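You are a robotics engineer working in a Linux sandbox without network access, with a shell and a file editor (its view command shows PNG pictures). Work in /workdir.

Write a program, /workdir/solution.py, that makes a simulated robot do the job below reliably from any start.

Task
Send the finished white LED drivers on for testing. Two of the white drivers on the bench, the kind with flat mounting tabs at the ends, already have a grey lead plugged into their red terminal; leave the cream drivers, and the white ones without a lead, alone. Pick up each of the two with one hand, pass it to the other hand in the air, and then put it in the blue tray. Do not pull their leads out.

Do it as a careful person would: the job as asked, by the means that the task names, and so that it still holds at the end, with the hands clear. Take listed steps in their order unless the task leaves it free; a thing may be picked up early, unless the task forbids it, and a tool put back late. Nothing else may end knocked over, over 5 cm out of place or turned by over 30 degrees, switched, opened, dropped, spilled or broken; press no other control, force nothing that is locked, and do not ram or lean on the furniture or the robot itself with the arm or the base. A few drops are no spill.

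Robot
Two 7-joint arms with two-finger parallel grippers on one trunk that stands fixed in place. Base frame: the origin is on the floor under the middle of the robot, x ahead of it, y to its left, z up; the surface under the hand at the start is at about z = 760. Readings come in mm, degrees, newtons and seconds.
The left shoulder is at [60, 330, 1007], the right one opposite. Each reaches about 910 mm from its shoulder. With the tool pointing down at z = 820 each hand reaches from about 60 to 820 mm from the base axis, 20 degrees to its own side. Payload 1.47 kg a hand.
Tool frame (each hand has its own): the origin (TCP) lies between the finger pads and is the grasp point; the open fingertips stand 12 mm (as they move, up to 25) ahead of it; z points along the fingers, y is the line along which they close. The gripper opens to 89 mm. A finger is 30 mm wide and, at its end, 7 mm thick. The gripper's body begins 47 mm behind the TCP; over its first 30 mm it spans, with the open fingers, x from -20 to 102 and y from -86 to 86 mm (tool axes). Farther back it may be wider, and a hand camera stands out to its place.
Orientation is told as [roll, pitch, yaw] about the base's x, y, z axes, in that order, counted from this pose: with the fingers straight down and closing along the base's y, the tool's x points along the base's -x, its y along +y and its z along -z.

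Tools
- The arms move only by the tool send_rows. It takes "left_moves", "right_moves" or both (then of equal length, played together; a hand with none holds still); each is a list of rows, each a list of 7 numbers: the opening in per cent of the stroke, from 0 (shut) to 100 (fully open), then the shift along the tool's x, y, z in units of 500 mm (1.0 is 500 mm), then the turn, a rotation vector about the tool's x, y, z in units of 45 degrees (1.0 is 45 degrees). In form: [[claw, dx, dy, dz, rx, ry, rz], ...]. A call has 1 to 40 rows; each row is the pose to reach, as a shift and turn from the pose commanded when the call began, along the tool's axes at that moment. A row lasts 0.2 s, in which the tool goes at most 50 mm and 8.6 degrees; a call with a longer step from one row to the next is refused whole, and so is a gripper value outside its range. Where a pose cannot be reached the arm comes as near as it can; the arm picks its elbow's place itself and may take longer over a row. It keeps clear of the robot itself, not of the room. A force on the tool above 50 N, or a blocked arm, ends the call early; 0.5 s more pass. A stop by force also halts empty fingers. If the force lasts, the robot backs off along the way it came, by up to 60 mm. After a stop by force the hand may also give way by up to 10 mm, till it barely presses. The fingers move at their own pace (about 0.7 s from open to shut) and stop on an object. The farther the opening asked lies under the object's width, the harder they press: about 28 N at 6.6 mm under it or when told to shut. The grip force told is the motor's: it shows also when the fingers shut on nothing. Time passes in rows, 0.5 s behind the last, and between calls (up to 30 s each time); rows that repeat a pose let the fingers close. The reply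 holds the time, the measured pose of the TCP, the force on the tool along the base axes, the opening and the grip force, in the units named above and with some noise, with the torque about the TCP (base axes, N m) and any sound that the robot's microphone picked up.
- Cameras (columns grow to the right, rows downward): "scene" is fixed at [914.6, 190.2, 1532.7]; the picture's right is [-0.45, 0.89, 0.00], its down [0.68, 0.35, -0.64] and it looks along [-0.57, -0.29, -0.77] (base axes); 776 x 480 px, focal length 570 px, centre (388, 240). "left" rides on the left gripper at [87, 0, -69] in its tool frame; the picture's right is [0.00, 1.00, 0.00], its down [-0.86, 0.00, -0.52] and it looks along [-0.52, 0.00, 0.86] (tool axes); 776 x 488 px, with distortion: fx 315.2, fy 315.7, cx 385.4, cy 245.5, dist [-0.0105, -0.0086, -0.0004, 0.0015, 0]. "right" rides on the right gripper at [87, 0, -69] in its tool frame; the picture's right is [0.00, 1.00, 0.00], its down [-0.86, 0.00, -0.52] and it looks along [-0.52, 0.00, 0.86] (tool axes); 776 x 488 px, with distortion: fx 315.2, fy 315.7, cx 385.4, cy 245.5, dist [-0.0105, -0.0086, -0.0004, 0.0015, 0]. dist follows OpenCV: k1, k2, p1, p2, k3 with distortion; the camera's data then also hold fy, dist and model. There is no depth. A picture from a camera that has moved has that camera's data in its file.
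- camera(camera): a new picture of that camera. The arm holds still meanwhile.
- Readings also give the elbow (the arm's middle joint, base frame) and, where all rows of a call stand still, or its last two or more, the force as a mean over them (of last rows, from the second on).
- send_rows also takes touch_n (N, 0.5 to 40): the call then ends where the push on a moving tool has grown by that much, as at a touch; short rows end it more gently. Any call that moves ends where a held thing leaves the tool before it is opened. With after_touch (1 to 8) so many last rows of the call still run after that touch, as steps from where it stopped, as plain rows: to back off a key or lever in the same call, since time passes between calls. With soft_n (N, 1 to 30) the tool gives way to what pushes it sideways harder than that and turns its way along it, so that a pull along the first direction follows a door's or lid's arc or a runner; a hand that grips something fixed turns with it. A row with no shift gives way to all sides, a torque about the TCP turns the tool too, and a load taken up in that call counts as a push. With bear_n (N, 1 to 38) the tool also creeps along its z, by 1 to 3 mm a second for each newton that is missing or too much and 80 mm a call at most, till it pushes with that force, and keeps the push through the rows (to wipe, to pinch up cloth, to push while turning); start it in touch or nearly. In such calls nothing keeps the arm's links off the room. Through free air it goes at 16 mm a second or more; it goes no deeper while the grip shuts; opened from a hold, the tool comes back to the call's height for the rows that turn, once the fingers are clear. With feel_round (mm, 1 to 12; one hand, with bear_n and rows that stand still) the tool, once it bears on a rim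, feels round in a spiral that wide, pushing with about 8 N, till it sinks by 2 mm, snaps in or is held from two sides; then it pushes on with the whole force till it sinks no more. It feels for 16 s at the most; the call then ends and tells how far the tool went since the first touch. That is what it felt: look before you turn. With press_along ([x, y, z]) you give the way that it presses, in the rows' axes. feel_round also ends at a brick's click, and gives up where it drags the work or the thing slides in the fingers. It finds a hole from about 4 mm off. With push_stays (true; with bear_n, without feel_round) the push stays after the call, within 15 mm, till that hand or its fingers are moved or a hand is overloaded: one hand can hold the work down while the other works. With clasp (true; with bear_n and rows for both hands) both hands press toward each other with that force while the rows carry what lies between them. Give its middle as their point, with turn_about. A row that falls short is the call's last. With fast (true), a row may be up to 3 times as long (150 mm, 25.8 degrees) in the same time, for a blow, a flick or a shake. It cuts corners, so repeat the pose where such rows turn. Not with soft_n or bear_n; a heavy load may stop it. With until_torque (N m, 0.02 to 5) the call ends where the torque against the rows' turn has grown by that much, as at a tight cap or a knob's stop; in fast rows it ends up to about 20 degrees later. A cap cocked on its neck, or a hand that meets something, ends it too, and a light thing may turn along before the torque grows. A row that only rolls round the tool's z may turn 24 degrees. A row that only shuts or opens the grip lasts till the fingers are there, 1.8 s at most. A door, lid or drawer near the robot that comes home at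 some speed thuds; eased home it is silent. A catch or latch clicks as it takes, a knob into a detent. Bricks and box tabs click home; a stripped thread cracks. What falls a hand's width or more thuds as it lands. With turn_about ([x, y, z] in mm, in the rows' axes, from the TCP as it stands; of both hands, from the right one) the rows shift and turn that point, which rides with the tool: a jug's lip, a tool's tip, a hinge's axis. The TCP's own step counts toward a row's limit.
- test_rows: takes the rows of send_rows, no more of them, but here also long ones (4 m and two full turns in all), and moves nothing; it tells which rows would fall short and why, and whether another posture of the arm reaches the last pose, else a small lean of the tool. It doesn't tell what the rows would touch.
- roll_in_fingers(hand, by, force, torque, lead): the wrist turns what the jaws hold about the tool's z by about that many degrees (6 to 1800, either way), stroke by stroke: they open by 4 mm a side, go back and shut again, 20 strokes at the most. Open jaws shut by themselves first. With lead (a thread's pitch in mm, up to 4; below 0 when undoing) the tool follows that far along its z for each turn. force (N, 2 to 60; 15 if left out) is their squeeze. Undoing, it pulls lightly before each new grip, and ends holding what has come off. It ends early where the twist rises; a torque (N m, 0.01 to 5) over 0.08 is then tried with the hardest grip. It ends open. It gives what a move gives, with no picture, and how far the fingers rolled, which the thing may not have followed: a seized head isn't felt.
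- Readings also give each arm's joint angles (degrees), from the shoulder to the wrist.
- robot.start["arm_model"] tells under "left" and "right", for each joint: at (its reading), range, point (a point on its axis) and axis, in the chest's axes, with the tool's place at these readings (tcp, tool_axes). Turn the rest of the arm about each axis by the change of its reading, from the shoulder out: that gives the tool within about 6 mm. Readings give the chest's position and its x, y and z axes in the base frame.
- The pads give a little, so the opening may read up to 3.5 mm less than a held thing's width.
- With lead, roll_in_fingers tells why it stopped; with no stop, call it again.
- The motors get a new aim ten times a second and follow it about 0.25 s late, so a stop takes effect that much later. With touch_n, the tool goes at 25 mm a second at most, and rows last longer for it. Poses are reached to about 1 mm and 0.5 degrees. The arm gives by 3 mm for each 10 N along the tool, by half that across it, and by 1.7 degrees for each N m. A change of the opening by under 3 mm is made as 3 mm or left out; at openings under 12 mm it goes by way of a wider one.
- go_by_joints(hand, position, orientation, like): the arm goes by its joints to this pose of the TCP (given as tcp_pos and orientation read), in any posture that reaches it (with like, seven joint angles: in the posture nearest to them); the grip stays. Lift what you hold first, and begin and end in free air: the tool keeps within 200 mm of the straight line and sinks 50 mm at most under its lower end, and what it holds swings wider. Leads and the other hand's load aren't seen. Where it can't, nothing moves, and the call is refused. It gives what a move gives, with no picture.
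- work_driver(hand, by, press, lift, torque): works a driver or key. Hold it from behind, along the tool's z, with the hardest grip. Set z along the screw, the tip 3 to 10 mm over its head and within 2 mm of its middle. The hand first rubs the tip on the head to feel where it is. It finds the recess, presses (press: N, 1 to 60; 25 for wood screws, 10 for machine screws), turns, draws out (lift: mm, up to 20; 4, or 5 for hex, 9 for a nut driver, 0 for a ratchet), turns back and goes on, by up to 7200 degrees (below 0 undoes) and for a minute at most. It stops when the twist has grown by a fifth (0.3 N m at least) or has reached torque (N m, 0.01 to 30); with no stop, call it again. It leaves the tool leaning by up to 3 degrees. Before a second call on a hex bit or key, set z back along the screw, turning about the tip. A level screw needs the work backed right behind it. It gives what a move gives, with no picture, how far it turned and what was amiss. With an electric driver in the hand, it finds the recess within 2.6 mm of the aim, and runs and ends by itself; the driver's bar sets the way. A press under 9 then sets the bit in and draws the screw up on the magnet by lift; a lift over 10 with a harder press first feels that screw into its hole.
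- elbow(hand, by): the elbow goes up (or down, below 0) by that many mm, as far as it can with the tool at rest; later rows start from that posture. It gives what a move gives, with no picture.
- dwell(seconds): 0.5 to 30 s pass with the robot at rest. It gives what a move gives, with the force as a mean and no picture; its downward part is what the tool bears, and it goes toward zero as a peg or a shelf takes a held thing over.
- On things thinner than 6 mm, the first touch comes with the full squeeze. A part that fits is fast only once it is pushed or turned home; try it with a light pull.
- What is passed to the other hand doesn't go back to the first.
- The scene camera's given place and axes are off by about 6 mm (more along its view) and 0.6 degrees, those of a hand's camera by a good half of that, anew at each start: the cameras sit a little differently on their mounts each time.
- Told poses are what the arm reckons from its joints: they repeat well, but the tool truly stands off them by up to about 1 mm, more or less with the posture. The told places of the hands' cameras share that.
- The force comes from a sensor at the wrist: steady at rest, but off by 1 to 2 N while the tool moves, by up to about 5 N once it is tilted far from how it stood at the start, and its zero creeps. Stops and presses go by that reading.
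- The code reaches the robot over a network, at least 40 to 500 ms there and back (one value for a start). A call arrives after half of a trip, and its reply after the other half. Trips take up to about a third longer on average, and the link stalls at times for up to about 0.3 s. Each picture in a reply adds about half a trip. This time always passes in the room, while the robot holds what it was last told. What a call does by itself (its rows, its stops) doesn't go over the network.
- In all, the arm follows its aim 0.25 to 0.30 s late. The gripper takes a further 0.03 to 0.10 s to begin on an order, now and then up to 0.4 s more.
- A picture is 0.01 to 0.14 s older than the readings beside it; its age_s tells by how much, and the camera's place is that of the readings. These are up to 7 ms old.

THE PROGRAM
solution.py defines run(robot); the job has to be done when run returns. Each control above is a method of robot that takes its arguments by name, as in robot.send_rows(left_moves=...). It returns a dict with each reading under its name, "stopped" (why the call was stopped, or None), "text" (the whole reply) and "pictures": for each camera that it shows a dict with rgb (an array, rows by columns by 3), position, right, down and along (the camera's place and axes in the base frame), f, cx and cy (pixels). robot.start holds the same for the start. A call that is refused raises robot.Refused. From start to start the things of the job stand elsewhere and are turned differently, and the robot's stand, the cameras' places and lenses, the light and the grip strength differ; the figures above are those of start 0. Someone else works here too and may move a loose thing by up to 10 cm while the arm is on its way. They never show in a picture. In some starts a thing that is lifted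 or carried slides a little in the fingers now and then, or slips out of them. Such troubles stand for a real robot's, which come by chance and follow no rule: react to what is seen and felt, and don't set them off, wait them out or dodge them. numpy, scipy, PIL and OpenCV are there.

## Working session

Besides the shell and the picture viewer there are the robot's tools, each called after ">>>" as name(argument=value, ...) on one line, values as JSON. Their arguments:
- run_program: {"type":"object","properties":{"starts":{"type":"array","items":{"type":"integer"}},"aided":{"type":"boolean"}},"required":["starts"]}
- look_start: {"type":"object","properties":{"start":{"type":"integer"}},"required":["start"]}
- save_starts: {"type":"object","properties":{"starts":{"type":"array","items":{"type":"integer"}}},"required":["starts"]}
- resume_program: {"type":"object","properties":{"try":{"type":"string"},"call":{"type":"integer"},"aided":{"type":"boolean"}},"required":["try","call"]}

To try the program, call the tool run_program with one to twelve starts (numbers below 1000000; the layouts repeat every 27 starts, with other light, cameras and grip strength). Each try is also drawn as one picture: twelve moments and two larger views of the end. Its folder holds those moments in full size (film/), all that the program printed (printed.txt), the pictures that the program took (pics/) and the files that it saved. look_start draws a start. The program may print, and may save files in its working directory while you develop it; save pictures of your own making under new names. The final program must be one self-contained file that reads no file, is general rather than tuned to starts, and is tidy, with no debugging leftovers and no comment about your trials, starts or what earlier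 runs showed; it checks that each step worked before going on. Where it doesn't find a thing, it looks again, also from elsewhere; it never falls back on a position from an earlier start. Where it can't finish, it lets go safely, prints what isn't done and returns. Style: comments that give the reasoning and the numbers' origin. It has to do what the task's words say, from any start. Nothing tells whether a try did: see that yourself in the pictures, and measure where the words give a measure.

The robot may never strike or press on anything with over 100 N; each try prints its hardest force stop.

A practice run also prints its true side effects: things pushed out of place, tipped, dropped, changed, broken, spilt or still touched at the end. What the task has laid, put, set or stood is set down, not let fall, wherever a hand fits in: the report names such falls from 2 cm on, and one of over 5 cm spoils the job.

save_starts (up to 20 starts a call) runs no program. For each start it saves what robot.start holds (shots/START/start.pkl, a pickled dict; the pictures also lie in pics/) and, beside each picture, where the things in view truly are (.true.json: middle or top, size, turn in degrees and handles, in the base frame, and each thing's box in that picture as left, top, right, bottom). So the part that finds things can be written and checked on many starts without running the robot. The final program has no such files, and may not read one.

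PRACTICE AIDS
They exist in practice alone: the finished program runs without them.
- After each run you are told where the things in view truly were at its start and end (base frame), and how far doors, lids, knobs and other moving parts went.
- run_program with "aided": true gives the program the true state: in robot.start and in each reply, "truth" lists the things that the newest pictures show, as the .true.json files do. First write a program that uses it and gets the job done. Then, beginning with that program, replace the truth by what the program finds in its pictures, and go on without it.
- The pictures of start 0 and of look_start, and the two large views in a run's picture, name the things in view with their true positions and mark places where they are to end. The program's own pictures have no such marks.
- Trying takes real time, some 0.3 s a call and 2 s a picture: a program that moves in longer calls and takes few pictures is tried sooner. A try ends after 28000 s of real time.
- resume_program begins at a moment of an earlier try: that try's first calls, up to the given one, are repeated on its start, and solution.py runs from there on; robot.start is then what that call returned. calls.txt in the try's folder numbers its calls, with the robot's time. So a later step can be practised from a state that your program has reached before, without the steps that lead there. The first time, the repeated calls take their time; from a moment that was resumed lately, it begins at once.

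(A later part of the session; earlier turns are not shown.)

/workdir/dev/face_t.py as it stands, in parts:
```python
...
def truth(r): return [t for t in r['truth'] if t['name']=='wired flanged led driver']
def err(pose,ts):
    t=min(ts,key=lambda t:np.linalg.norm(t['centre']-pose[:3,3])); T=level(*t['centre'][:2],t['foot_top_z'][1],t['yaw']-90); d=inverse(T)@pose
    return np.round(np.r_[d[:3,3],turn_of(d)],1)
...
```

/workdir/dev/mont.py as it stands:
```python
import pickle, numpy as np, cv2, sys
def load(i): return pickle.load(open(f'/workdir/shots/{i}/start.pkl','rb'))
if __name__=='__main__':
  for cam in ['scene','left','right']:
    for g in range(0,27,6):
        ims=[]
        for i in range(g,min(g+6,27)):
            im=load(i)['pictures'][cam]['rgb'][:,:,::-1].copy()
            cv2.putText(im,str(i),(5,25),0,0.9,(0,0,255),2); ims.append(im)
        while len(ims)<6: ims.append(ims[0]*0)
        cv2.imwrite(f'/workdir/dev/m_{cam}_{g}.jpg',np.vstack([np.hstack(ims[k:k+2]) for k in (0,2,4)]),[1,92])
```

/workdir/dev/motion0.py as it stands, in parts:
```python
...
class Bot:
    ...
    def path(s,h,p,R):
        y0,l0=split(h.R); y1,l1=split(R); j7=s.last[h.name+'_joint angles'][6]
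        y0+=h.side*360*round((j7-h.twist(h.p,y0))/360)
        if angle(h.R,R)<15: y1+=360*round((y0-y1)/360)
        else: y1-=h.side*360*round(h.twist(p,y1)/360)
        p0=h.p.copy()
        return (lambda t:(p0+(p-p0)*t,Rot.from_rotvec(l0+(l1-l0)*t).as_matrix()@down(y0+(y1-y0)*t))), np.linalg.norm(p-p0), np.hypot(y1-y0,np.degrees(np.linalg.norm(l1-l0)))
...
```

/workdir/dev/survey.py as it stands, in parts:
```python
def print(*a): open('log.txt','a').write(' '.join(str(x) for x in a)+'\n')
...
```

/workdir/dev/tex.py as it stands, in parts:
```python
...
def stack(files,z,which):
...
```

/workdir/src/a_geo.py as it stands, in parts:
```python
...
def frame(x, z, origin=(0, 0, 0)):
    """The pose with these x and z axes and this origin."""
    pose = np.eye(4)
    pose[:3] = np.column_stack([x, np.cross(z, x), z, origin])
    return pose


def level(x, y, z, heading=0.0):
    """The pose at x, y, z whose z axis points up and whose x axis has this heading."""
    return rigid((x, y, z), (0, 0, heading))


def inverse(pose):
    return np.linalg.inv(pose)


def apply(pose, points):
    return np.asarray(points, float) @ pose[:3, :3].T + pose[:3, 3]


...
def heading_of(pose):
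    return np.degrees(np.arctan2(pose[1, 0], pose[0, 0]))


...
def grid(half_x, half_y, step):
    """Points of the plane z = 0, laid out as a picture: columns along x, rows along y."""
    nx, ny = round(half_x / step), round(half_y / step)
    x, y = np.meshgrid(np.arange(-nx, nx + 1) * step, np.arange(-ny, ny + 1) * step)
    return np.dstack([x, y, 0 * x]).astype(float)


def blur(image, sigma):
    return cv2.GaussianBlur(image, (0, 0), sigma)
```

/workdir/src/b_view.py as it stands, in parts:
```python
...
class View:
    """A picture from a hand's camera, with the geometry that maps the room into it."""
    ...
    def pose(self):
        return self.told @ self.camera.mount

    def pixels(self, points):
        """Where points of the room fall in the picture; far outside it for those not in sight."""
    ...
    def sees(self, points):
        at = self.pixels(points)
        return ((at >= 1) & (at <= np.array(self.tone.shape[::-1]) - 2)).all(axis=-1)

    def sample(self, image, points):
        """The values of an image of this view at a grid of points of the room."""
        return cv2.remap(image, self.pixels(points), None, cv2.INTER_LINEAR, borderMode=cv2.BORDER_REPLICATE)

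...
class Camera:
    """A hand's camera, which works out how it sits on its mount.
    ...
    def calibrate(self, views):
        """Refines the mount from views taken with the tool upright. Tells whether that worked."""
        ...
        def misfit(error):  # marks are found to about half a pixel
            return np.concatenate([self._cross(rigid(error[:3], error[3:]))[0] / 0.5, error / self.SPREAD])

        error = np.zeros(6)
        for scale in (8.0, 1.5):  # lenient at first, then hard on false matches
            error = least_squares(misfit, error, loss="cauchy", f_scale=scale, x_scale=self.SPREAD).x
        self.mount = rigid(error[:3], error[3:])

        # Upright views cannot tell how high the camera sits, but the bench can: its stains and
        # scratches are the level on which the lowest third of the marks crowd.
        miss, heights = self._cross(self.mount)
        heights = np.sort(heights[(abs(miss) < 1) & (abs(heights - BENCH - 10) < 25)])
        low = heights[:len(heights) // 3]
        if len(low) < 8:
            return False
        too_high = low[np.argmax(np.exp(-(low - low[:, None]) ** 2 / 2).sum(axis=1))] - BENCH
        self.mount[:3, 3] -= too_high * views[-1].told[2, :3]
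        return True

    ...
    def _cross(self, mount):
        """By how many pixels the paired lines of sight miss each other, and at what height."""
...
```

View /workdir/dev/t.jpg

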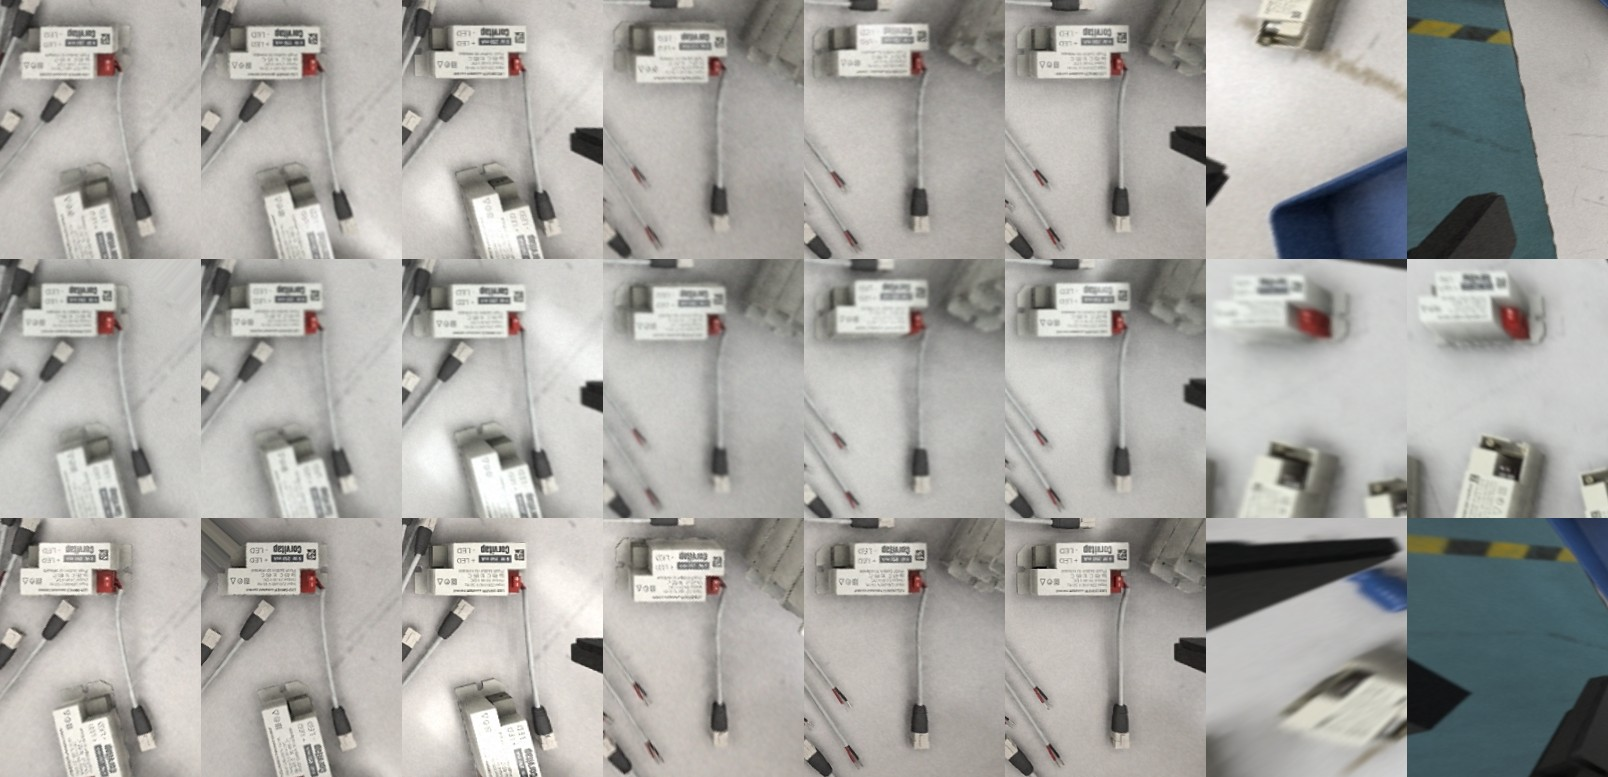

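```bash
cd /workdir; python3 - <<'E'
s=open('src/b_view.py').read()
a=s.index('        # Upright views cannot'); b=s.index('        self.mount[:3, 3] -= too_high')
s=s[:a]+'''        # Upright views cannot tell how high the camera sits, but the bench can: its stains and
        # scratches are the lowest fifth or so of all marks.
        miss, heights = self._cross(self.mount)
        heights = heights[(abs(miss) < 1) & (abs(heights - BENCH - 10) < 25)]
        if len(heights) < 25:
            return False
        too_high = np.percentile(heights, 12) - BENCH
'''+s[b:]
open('src/b_view.py','w').write(s)
E
cat > src/d_find.py <<'E'


def trace_lead(pose, view):
    """Follows a cable from the red terminal of a driver at this pose.

    Returns how clearly the weakest quarter of it stands out (a step in log brightness), and its
    course in the driver's frame. The lead is stiff, so a parabola describes it.
    """
    along = np.linspace(0.1, 0.9, 40)
    slant, bend = (a.reshape(-1, 1) for a in np.meshgrid(np.arange(-45, 46, 2.5), np.arange(-30, 31, 2.5)))
    courses = np.stack(np.broadcast_arrays(33 + slant * along + bend * along ** 2, -14 - 94 * along, 0.0), axis=-1)
    points = apply(pose, courses.reshape(-1, 1, 3) + np.outer(np.arange(-4, 4.1), (1, 0, 0)))
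    points = points.reshape(len(courses), -1, 3)
    profiles = view.sample(view.tone, points).reshape(len(courses), 4, -1, 9).mean(axis=2)
    # Second differences answer to a line of 4 mm, but not to the even slope of a shadow.
    lines = abs(2 * profiles[..., 2:-2] - profiles[..., :-4] - profiles[..., 4:]).max(axis=2) / 2
    clear = np.where(view.sees(points).all(axis=1), lines.min(axis=1), 0)
    return clear.max(), courses[np.argmax(clear)]


# ------------------------------------------------------------------ the tray
# Its frame lies on the bench under its middle, with x along the longer side.

TRAY_HALF = np.array([100.0, 75.0])  # outside, measured as the drivers were
TRAY_RIM = 40.0
TRAY_HULL = np.vstack([box((-x, x), (-y, y), (0, TRAY_RIM))  # corners rounded off by 4 mm
                       for x, y in (TRAY_HALF - (4, 0), TRAY_HALF - (0, 4))])


def tray_evidence(view):
    """For each pixel: 1 for the tray's blue, -1 for other things, 0 where the hand may hide it."""
    _, green, blue = np.moveaxis(np.log(blur(view.rgb, 1.0) + 10), 2, 0)
    # Blue over green is 0.5 on the tray, lit or shaded, and under 0.15 on the bench and the floor.
    evidence = np.clip((blue - green - 0.27) / 0.1, -1, 1)
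    fingertips = view.pixels(apply(view.told @ inverse(CAMERA_ON_TOOL), (16, 0, 25)))[1]
    hidden = evidence[int(fingertips):]
    hidden[hidden < 0] = 0
    return evidence


def find_tray(views, guess=None):
    """The tray's pose, or None if the views don't show it."""
    evidence = [tray_evidence(view) for view in views]
    if guess is None:
        step = 5.0
        ground = apply(level(500, 0, BENCH + TRAY_RIM / 2), grid(450, 750, step))  # all that the arms reach
        votes = sum(view.sample(e, ground) * view.sees(ground) for view, e in zip(views, evidence))
        votes = np.clip(votes, -1, 1).astype(np.float32)
        headings = np.arange(0, 180, 10)
        scores = []
        for heading in headings:
            out = (abs(apply(level(0, 0, 0, -heading), grid(150, 150, step))[..., :2]) - TRAY_HALF).max(axis=2)
            scores.append(cv2.filter2D(votes, -1, (out < 0) - 0.5 * ((out > 10) & (out < 35))))
        which, row, column = np.unravel_index(np.argmax(scores), np.shape(scores))
        guess = level(*ground[row, column, :2], BENCH, headings[which])

    def outlines(place):
        for view, e in zip(views, evidence):
            corners = view.pixels(apply(level(place[0], place[1], BENCH, place[2]), TRAY_HULL))
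            if (corners > -1e3).all():
                hull = np.round(cv2.convexHull(corners) * 16).astype(np.int32)
                yield e, cv2.fillConvexPoly(np.zeros(e.shape, np.uint8), hull, 255, cv2.LINE_AA, 4)

    first = np.array([*guess[:2, 3], heading_of(guess)])
    place = minimize(lambda at: -sum(np.vdot(e, inside) for e, inside in outlines(at)), first, method="Nelder-Mead",
                     options={"initial_simplex": first + np.vstack([(0, 0, 0), np.diag([10, 10, 6])]),
                              "xatol": 0.2, "fatol": np.inf}).x
    # Most of the outline must be blue, and a band round it must not be.
    blue, other, beyond = 0, 0, 0
    for e, inside in outlines(place):
        band = cv2.dilate(inside, np.ones((21, 21))) > cv2.dilate(inside, np.ones((7, 7)))
        blue, other, beyond = blue + (e[inside > 0] > 0).sum(), other + (e[inside > 0] < 0).sum(), beyond + (e[band] > 0).sum()
    find_tray.stats = (blue, round(other / (blue + 1), 3), round(beyond / (blue + 1), 3))
    return level(place[0], place[1], BENCH, place[2]) if blue > 5000 and other < 0.5 * blue and beyond < 0.02 * blue else None


CAMERA_ON_TOOL = frame((0, 1, 0), (-0.518, 0, 0.855), (87, 0, -69))
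E
cat > dev/find_t.py <<'E'
import sys; sys.path.insert(0,'dev')
from face_t import *
exec(open('/workdir/src/d_find.py').read())
def terr(T,r):
    t=[t for t in r['truth'] if t['name']=='tray wired']
    if T is None or not t: return None
    d=inverse(level(*t[0]['top'][:2],760,t[0]['yaw']))@T; return np.round([*d[:2,3],(heading_of(d)+90)%180-90],1)
for st in (1,2,3,4,5,6,8,9):
    rs=[pickle.load(open(f,'rb')) for f in sorted(glob.glob(f'runs/010_start{st}/*.pkl'))]
    cam=Camera(); vs=[View(rs[i]['pictures']['left'],cam) for i in (0,2,4,6)]; cam.calibrate(vs); ts=sorted(truth(rs[6]),key=lambda t:t['centre'][1])
    cr=Camera(); vr=[View(rs[i]['pictures']['right'],cr) for i in (1,3,5,7)]; cr.calibrate(vr)
    o=[]
    for k,t in enumerate(ts):
        q,s=LABEL.fit(level(*t['centre'][:2],781,t['yaw']-90),vs[1:]); D=q@inverse(LABEL.place)
        o.append((err(q,ts)[2],[round(float(trace_lead(D,v)[0]),2) for v in vs+[View(rs[8+2*k]['pictures']['left'],cam)]]))
    U=level(ts[0]['centre'][0]+335,ts[0]['centre'][1]-475,781,0)
    # bare places as negatives
    neg=[round(float(trace_lead(level(x,y,770.5,h),vr[1])[0]),2) for x,y,h in ((500,-450,0),(520,-480,90),(600,-50,200),(650,-300,140),(560,30,30),(700,-300,90))]
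    t0=time.time(); T=find_tray(vr); t1=time.time()-t0
    print(st,o,neg,'tray',terr(T,rs[3]),find_tray.stats,round(t1,1),[terr(find_tray([v]),rs[3]) for v in vr[1::2]])
for f in sorted(glob.glob('runs/007_start[1-6]/*_over.pkl'))[:12]+sorted(glob.glob('runs/007_start[1-3]/*_turned.pkl')):
    r=pickle.load(open(f,'rb')); v=View(r['pictures']['right'],Camera()); print(f[9:],round(r['state']['right_tcp_pos'][2]),terr(find_tray([v]),r),find_tray.stats)
E
python3 dev/find_t.py
```

```text
1 [(np.float64(-0.3), [0.05, 0.05, 0.08, 0.14, 0.14]), (np.float64(-1.0), [0.05, 0.06, 0.1, 0.0, 0.14])] [0.0, 0.0, 0.0, 0.01, 0.0, 0.01] tray [-0.9  1.9 -0.3] (np.int64(134658), np.float64(0.165), np.float64(0.0)) 0.2 [None, array([-0.1,  1.8, -0. ])]
2 [(np.float64(-1.4), [0.07, 0.08, 0.11, 0.12, 0.13]), (np.float64(-1.1), [0.07, 0.09, 0.1, 0.0, 0.13])] [0.01, 0.0, 0.02, 0.0, 0.01, 0.01] tray [-1.6 -0.5 -0.2] (np.int64(103166), np.float64(0.132), np.float64(0.001)) 0.2 [array([ 0.3,  5.6, -0.4]), array([-5.9, -1.5, -0. ])]
3 [(np.float64(-1.2), [0.04, 0.12, 0.06, 0.06, 0.11]), (np.float64(-1.4), [0.04, 0.06, 0.06, 0.15, 0.11])] [0.0, 0.0, 0.0, 0.0, 0.0, 0.01] tray [ 1.7 -0.4 -1. ] (np.int64(155539), np.float64(0.062), np.float64(0.0)) 0.2 [array([ 0.4, -0.2, -0.8]), array([ 2.3, -2.5, -0.6])]
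4 [(np.float64(-0.4), [0.05, 0.1, 0.12, 0.13, 0.16]), (np.float64(-0.1), [0.06, 0.1, 0.13, 0.0, 0.16])] [0.01, 0.01, 0.0, 0.0, 0.0, 0.0] tray [0.8 1.2 0.2] (np.int64(116738), np.float64(0.172), np.float64(0.0)) 0.2 [array([-0.6,  2.4,  0.3]), array([ 1.4, -2. , -0.1])]
5 [(np.float64(-0.4), [0.01, 0.06, 0.08, 0.09, 0.11]), (np.float64(-0.4), [0.03, 0.06, 0.07, 0.0, 0.12])] [0.01, 0.0, 0.0, 0.0, 0.0, 0.01] tray [-1.2 -0.1  0.4] (np.int64(135557), np.float64(0.061), np.float64(0.0)) 0.2 [array([-0.9, -0.3,  0.5]), array([-2.3,  0.8,  0.6])]
6 [(np.float64(-0.3), [0.08, 0.11, 0.15, 0.17, 0.21]), (np.float64(-0.6), [0.08, 0.1, 0.14, 0.0, 0.17])] [0.0, 0.0, 0.0, 0.0, 0.0, 0.03] tray [-1.3  0.7 -0. ] (np.int64(136309), np.float64(0.073), np.float64(0.0)) 0.2 [array([-0.8, -0.2,  0. ]), array([1. , 5.5, 0.3])]
8 [(np.float64(-0.5), [0.08, 0.1, 0.15, 0.16, 0.19]), (np.float64(-0.4), [0.09, 0.11, 0.14, 0.0, 0.2])] [0.0, 0.03, 0.0, 0.0, 0.01, 0.05] tray [2.2 0.9 0.7] (np.int64(115804), np.float64(0.146), np.float64(0.0)) 0.2 [array([2.6, 1.6, 0.7]), array([ 0.5, -0.7,  0.5])]
9 [(np.float64(-0.4), [0.07, 0.07, 0.1, 0.16, 0.18]), (np.float64(-0.4), [0.08, 0.09, 0.15, 0.0, 0.18])] [0.0, 0.0, 0.0, 0.0, 0.0, 0.01] tray [-1.3 -1.4  0.3] (np.int64(147331), np.float64(0.04), np.float64(0.0)) 0.2 [array([-1.8, -1.3,  0.3]), array([-1.6,  0.1,  0.2])]
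start1/08_over.pkl 900 [0.  5.2 0.4] (np.int64(44884), np.float64(0.307), np.float64(0.01))
start1/09_over.pkl 829 [-69.6  36.5  89.7] (np.int64(43888), np.float64(0.236), np.float64(0.012))
start1/19_over.pkl 899 [ 1.4 -3.   0.2] (np.int64(50808), np.float64(0.186), np.float64(0.008))
start1/20_over.pkl 830 [28.4 -5.6 -0.7] (np.int64(67508), np.float64(0.097), np.float64(0.019))
start2/08_over.pkl 900 [-1.1  7.3  0.1] (np.int64(51050), np.float64(0.107), np.float64(0.005))
start2/09_over.pkl 830 None (np.int64(50703), np.float64(0.119), np.float64(0.021))
start2/19_over.pkl 899 [ 0.2 -4.9 -0.6] (np.int64(45571), np.float64(0.225), np.float64(0.0))
start2/20_over.pkl 829 [ 1.8 -5.  -0.6] (np.int64(70327), np.float64(0.116), np.float64(0.003))
start3/08_over.pkl 900 [ 0.9  2.4 -0.3] (np.int64(58863), np.float64(0.012), np.float64(0.005))
start3/09_over.pkl 830 None (np.int64(88279), np.float64(0.02), np.float64(0.03))
start3/19_over.pkl 899 [ 1.2 -0.1 -0.3] (np.int64(51803), np.float64(0.167), np.float64(0.0))
start3/20_over.pkl 829 [ 0.2 -1.5 -0.5] (np.int64(78991), np.float64(0.093), np.float64(0.02))
start1/07_turned.pkl 980 [-2.   0.7  0.1] (np.int64(48517), np.float64(0.027), np.float64(0.0))
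start1/18_turned.pkl 980 [-2.4  0.4  0. ] (np.int64(40390), np.float64(0.232), np.float64(0.0))
start2/07_turned.pkl 980 [-4.7 -2.6 -0.1] (np.int64(33145), np.float64(0.041), np.float64(0.0))
start2/18_turned.pkl 980 [-4.9 -2.2 -0.1] (np.int64(27251), np.float64(0.247), np.float64(0.0))
start3/07_turned.pkl 981 [ 0.7 -0.2 -0.2] (np.int64(32709), np.float64(0.023), np.float64(0.0))
start3/18_turned.pkl 980 [ 1.2  0.  -0.4] (np.int64(28055), np.float64(0.208), np.float64(0.0))
```

```bash
cd /workdir; cat > dev/tray_v.py <<'E'
import sys; sys.path.insert(0,'dev')
from face_t import *
exec(open('/workdir/src/d_find.py').read())
rows=[]
for st,i in ((2,3),(2,7),(6,7)):
    rs=[pickle.load(open(f,'rb')) for f in sorted(glob.glob(f'runs/010_start{st}/*.pkl'))]
    cr=Camera(); vr=[View(rs[i]['pictures']['right'],cr) for i in (1,3,5,7)]; cr.calibrate(vr); v=vr[i//2]
    t=[t for t in rs[3]['truth'] if t['name']=='tray wired'][0]; T=level(*t['top'][:2],760,t['yaw'])
    im=v.rgb[:,:,::-1].astype(np.uint8).copy(); e=cv2.cvtColor((tray_evidence(v)*127+128).astype(np.uint8),8)
    for m in (im,e): cv2.polylines(m,[np.round(cv2.convexHull(v.pixels(apply(T,TRAY_HULL)))*16).astype(np.int32)],True,(0,0,255),1,16,4)
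    rows.append(np.hstack([im,e])[:360])
cv2.imwrite('dev/t.jpg',np.vstack(rows),[1,90])
E
python3 dev/tray_v.py
```

```text
(no output)
```

View /workdir/dev/t.jpg

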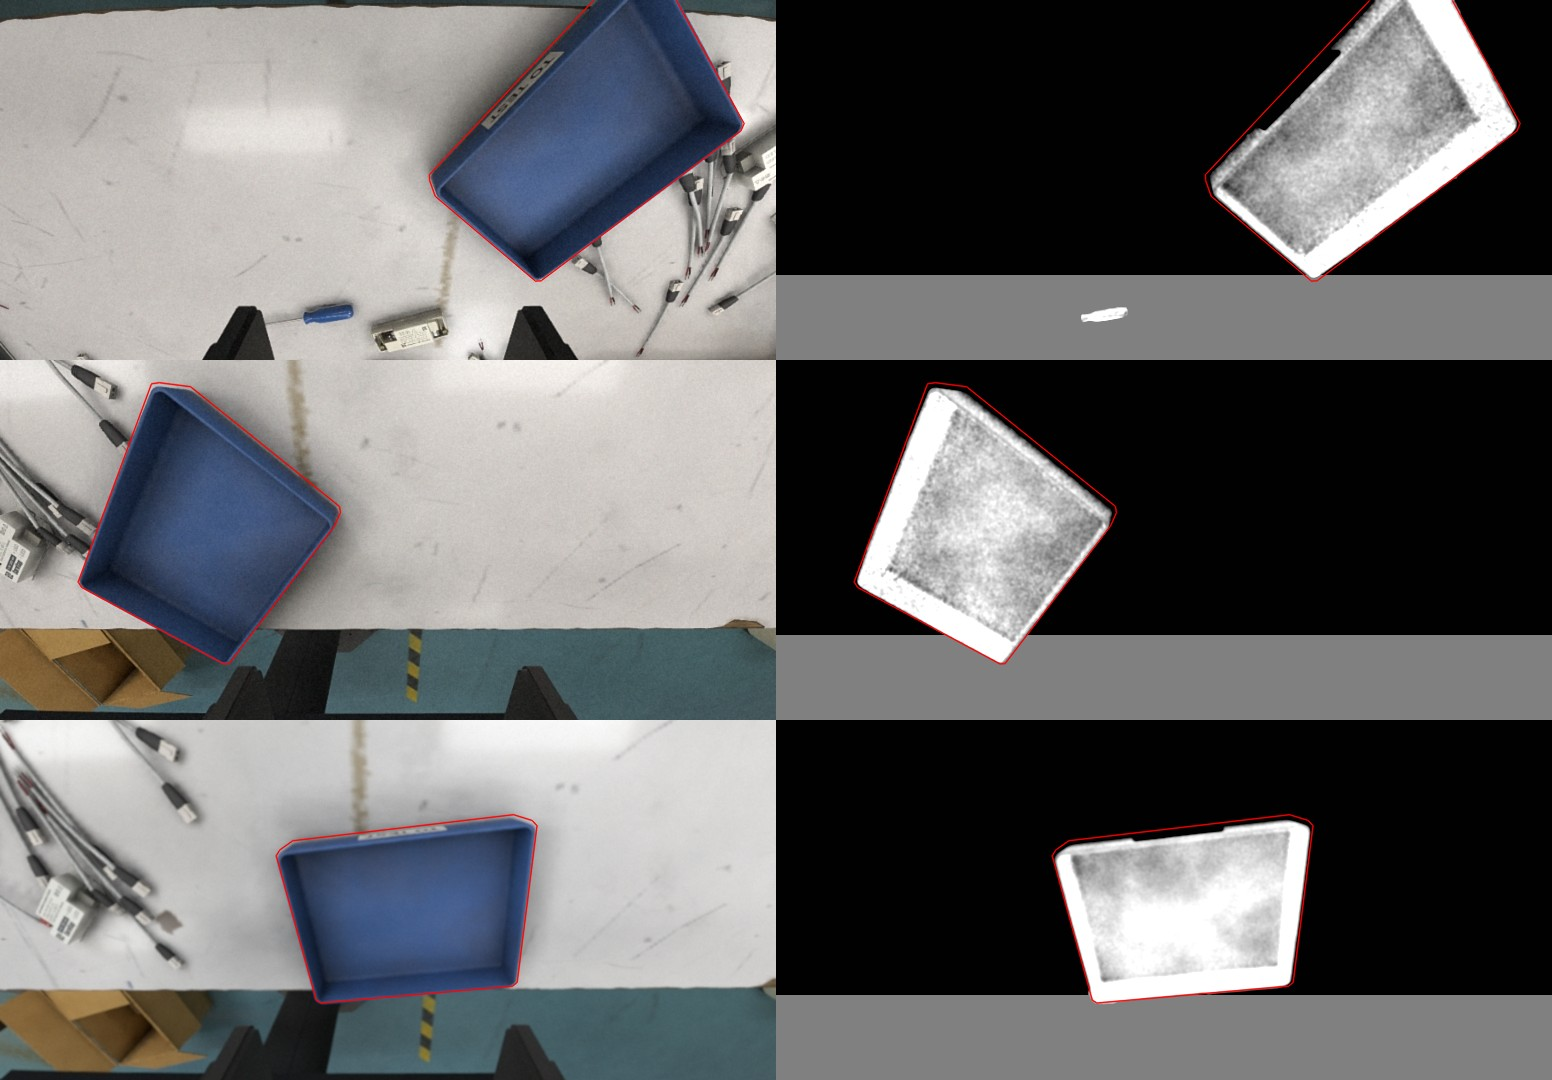

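```bash
cd /workdir; cat > dev/col_t.py <<'E'
import sys,json; sys.path.insert(0,'dev')
from face_t import *
from mont import load
o=[]
for st in range(27):
  for h in ('left','right'):
    v=View(load(st)['pictures'][h],Camera()); t=[t for t in json.load(open(f'shots/{st}/pics/000_{h}.true.json'))['things'] if t['name']=='tray wired']
    if not t: continue
    T=level(*t[0]['top'],t[0]['yaw']); L=np.log(blur(v.rgb,1.)+10); g=apply(T,grid(85,60,2)); ok=v.sees(g)&(v.pixels(g)[...,1]<280)
    if ok.mean()<.5: continue
    a=v.sample(L,g)[ok]; top=L[:280].reshape(-1,3); br=top[top.mean(1)>np.percentile(top.mean(1),75)]; w=np.median(br-br[:,1:2],0)
    fl=top[(top[:,1]-top[:,0]-(w[1]-w[0])>.2)&(top[:,2]-top[:,1]-w[2]<.18)]
    o.append([w[2],-w[0],*np.percentile(a[:,2]-a[:,1]-w[2],[3,50]),*np.percentile(a[:,2]-a[:,0]-w[2]+w[0],[3,50]),*(np.percentile(fl[:,2]-fl[:,1]-w[2],[50,95]) if len(fl)>3000 else [np.nan]*2)])
o=np.array(o); print(len(o)); print('bench b-g,g-r | tray b-g p3,p50 | b-r p3,p50 | floor b-g p50,p95'); print(np.nanmin(o,0).round(2)); print(np.nanmedian(o,0).round(2)); print(np.nanmax(o,0).round(2))
E
python3 dev/col_t.py
```

```text
49
bench b-g,g-r | tray b-g p3,p50 | b-r p3,p50 | floor b-g p50,p95
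[-0.07 -0.08 -0.05  0.32 -0.06  0.54  0.04  0.06]
[-0.02 -0.01  0.29  0.35  0.46  0.6   0.05  0.09]
[0.03 0.04 0.35 0.38 0.58 0.67 0.06 0.1 ]
```

```bash
cd /workdir; python3 - <<'E'
s=open('src/d_find.py').read()
a=s.index('    _, green, blue = np.moveaxis'); b=s.index('    fingertips =')
s=s[:a]+'''    _, green, blue = np.moveaxis(np.log(blur(view.rgb, 1.0) + 10), 2, 0)
    cast = np.median((blue - green)[view.tone >= np.percentile(view.tone, 90)])  # the brightest tenth is white
    # Log blue over green is 0.25 or more on the tray, and 0.1 at most on the bench and the teal floor.
    evidence = np.clip((blue - green - cast - 0.17) / 0.06, -1, 1)
'''+s[b:]
open('src/d_find.py','w').write(s)
E
cat > dev/tray_t.py <<'E'
import sys; sys.path.insert(0,'dev')
from face_t import *
exec(open('/workdir/src/d_find.py').read())
def terr(T,r):
    t=[t for t in r['truth'] if t['name']=='tray wired']
    if T is None or not t: return np.full(3,np.nan)
    d=inverse(level(*t[0]['top'][:2],760,t[0]['yaw']))@T; return np.round([*d[:2,3],(heading_of(d)+90)%180-90],1)
D=[]
for st in (1,2,3,4,5,6,8,9):
    rs=[pickle.load(open(f,'rb')) for f in sorted(glob.glob(f'runs/010_start{st}/*.pkl'))]
    cr=Camera(); vr=[View(rs[i]['pictures']['right'],cr) for i in (1,3,5,7)]; cr.calibrate(vr); D.append((vr,rs[3]))
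for top,bot in ((0,0),(0,3),(1,3),(1,5),(2,4)):
    TRAY_HULL=np.vstack([box((-x+i,x-i),(-y+i,y-i),(z,)) for x,y in (TRAY_HALF-(4,0),TRAY_HALF-(0,4)) for z,i in ((0,bot),(40,top))])
    E=[];S=[]
    for vr,r in D:
        for vs in (vr,vr[1:2],vr[3:]): E.append(terr(find_tray(vs),r)); S.append(find_tray.stats)
    E=np.array(E).reshape(-1,3,3); S=np.array(S,float); print(top,bot,np.sqrt(np.nanmean(E[:,0]**2,0)).round(1),np.sqrt(np.nanmean(E[:,1:]**2,(0,1))).round(1),np.nanmax(abs(E),(0,1)),np.isnan(E).sum()//3,np.median(S,0),S.max(0))
E
python3 dev/tray_t.py
```

```text
0 0 [0.8 0.7 0.5] [1.2 1.6 0.5] [3.7 3.8 0.8] 0 [4.89405e+04 3.05000e-02 0.00000e+00] [1.59845e+05 5.70000e-02 1.00000e-03]
0 3 [0.6 0.6 0.5] [0.8 1.  0.4] [1.6 2.2 0.9] 0 [4.89425e+04 2.20000e-02 0.00000e+00] [1.59557e+05 4.30000e-02 1.00000e-03]
1 3 [0.7 0.7 0.5] [0.8 1.2 0.5] [1.5 2.4 1.6] 0 [4.8847e+04 1.0000e-02 0.0000e+00] [1.59217e+05 3.10000e-02 4.00000e-03]
1 5 [0.8 0.7 0.4] [1.2 1.6 0.5] [2.8 3.2 1.6] 0 [4.8805e+04 8.0000e-03 0.0000e+00] [1.5858e+05 2.5000e-02 5.0000e-03]
2 4 [1.  0.9 0.6] [1.2 1.8 0.7] [2.1 3.5 2.2] 0 [4.83935e+04 3.00000e-03 1.00000e-03] [1.57448e+05 2.40000e-02 1.40000e-02]
```

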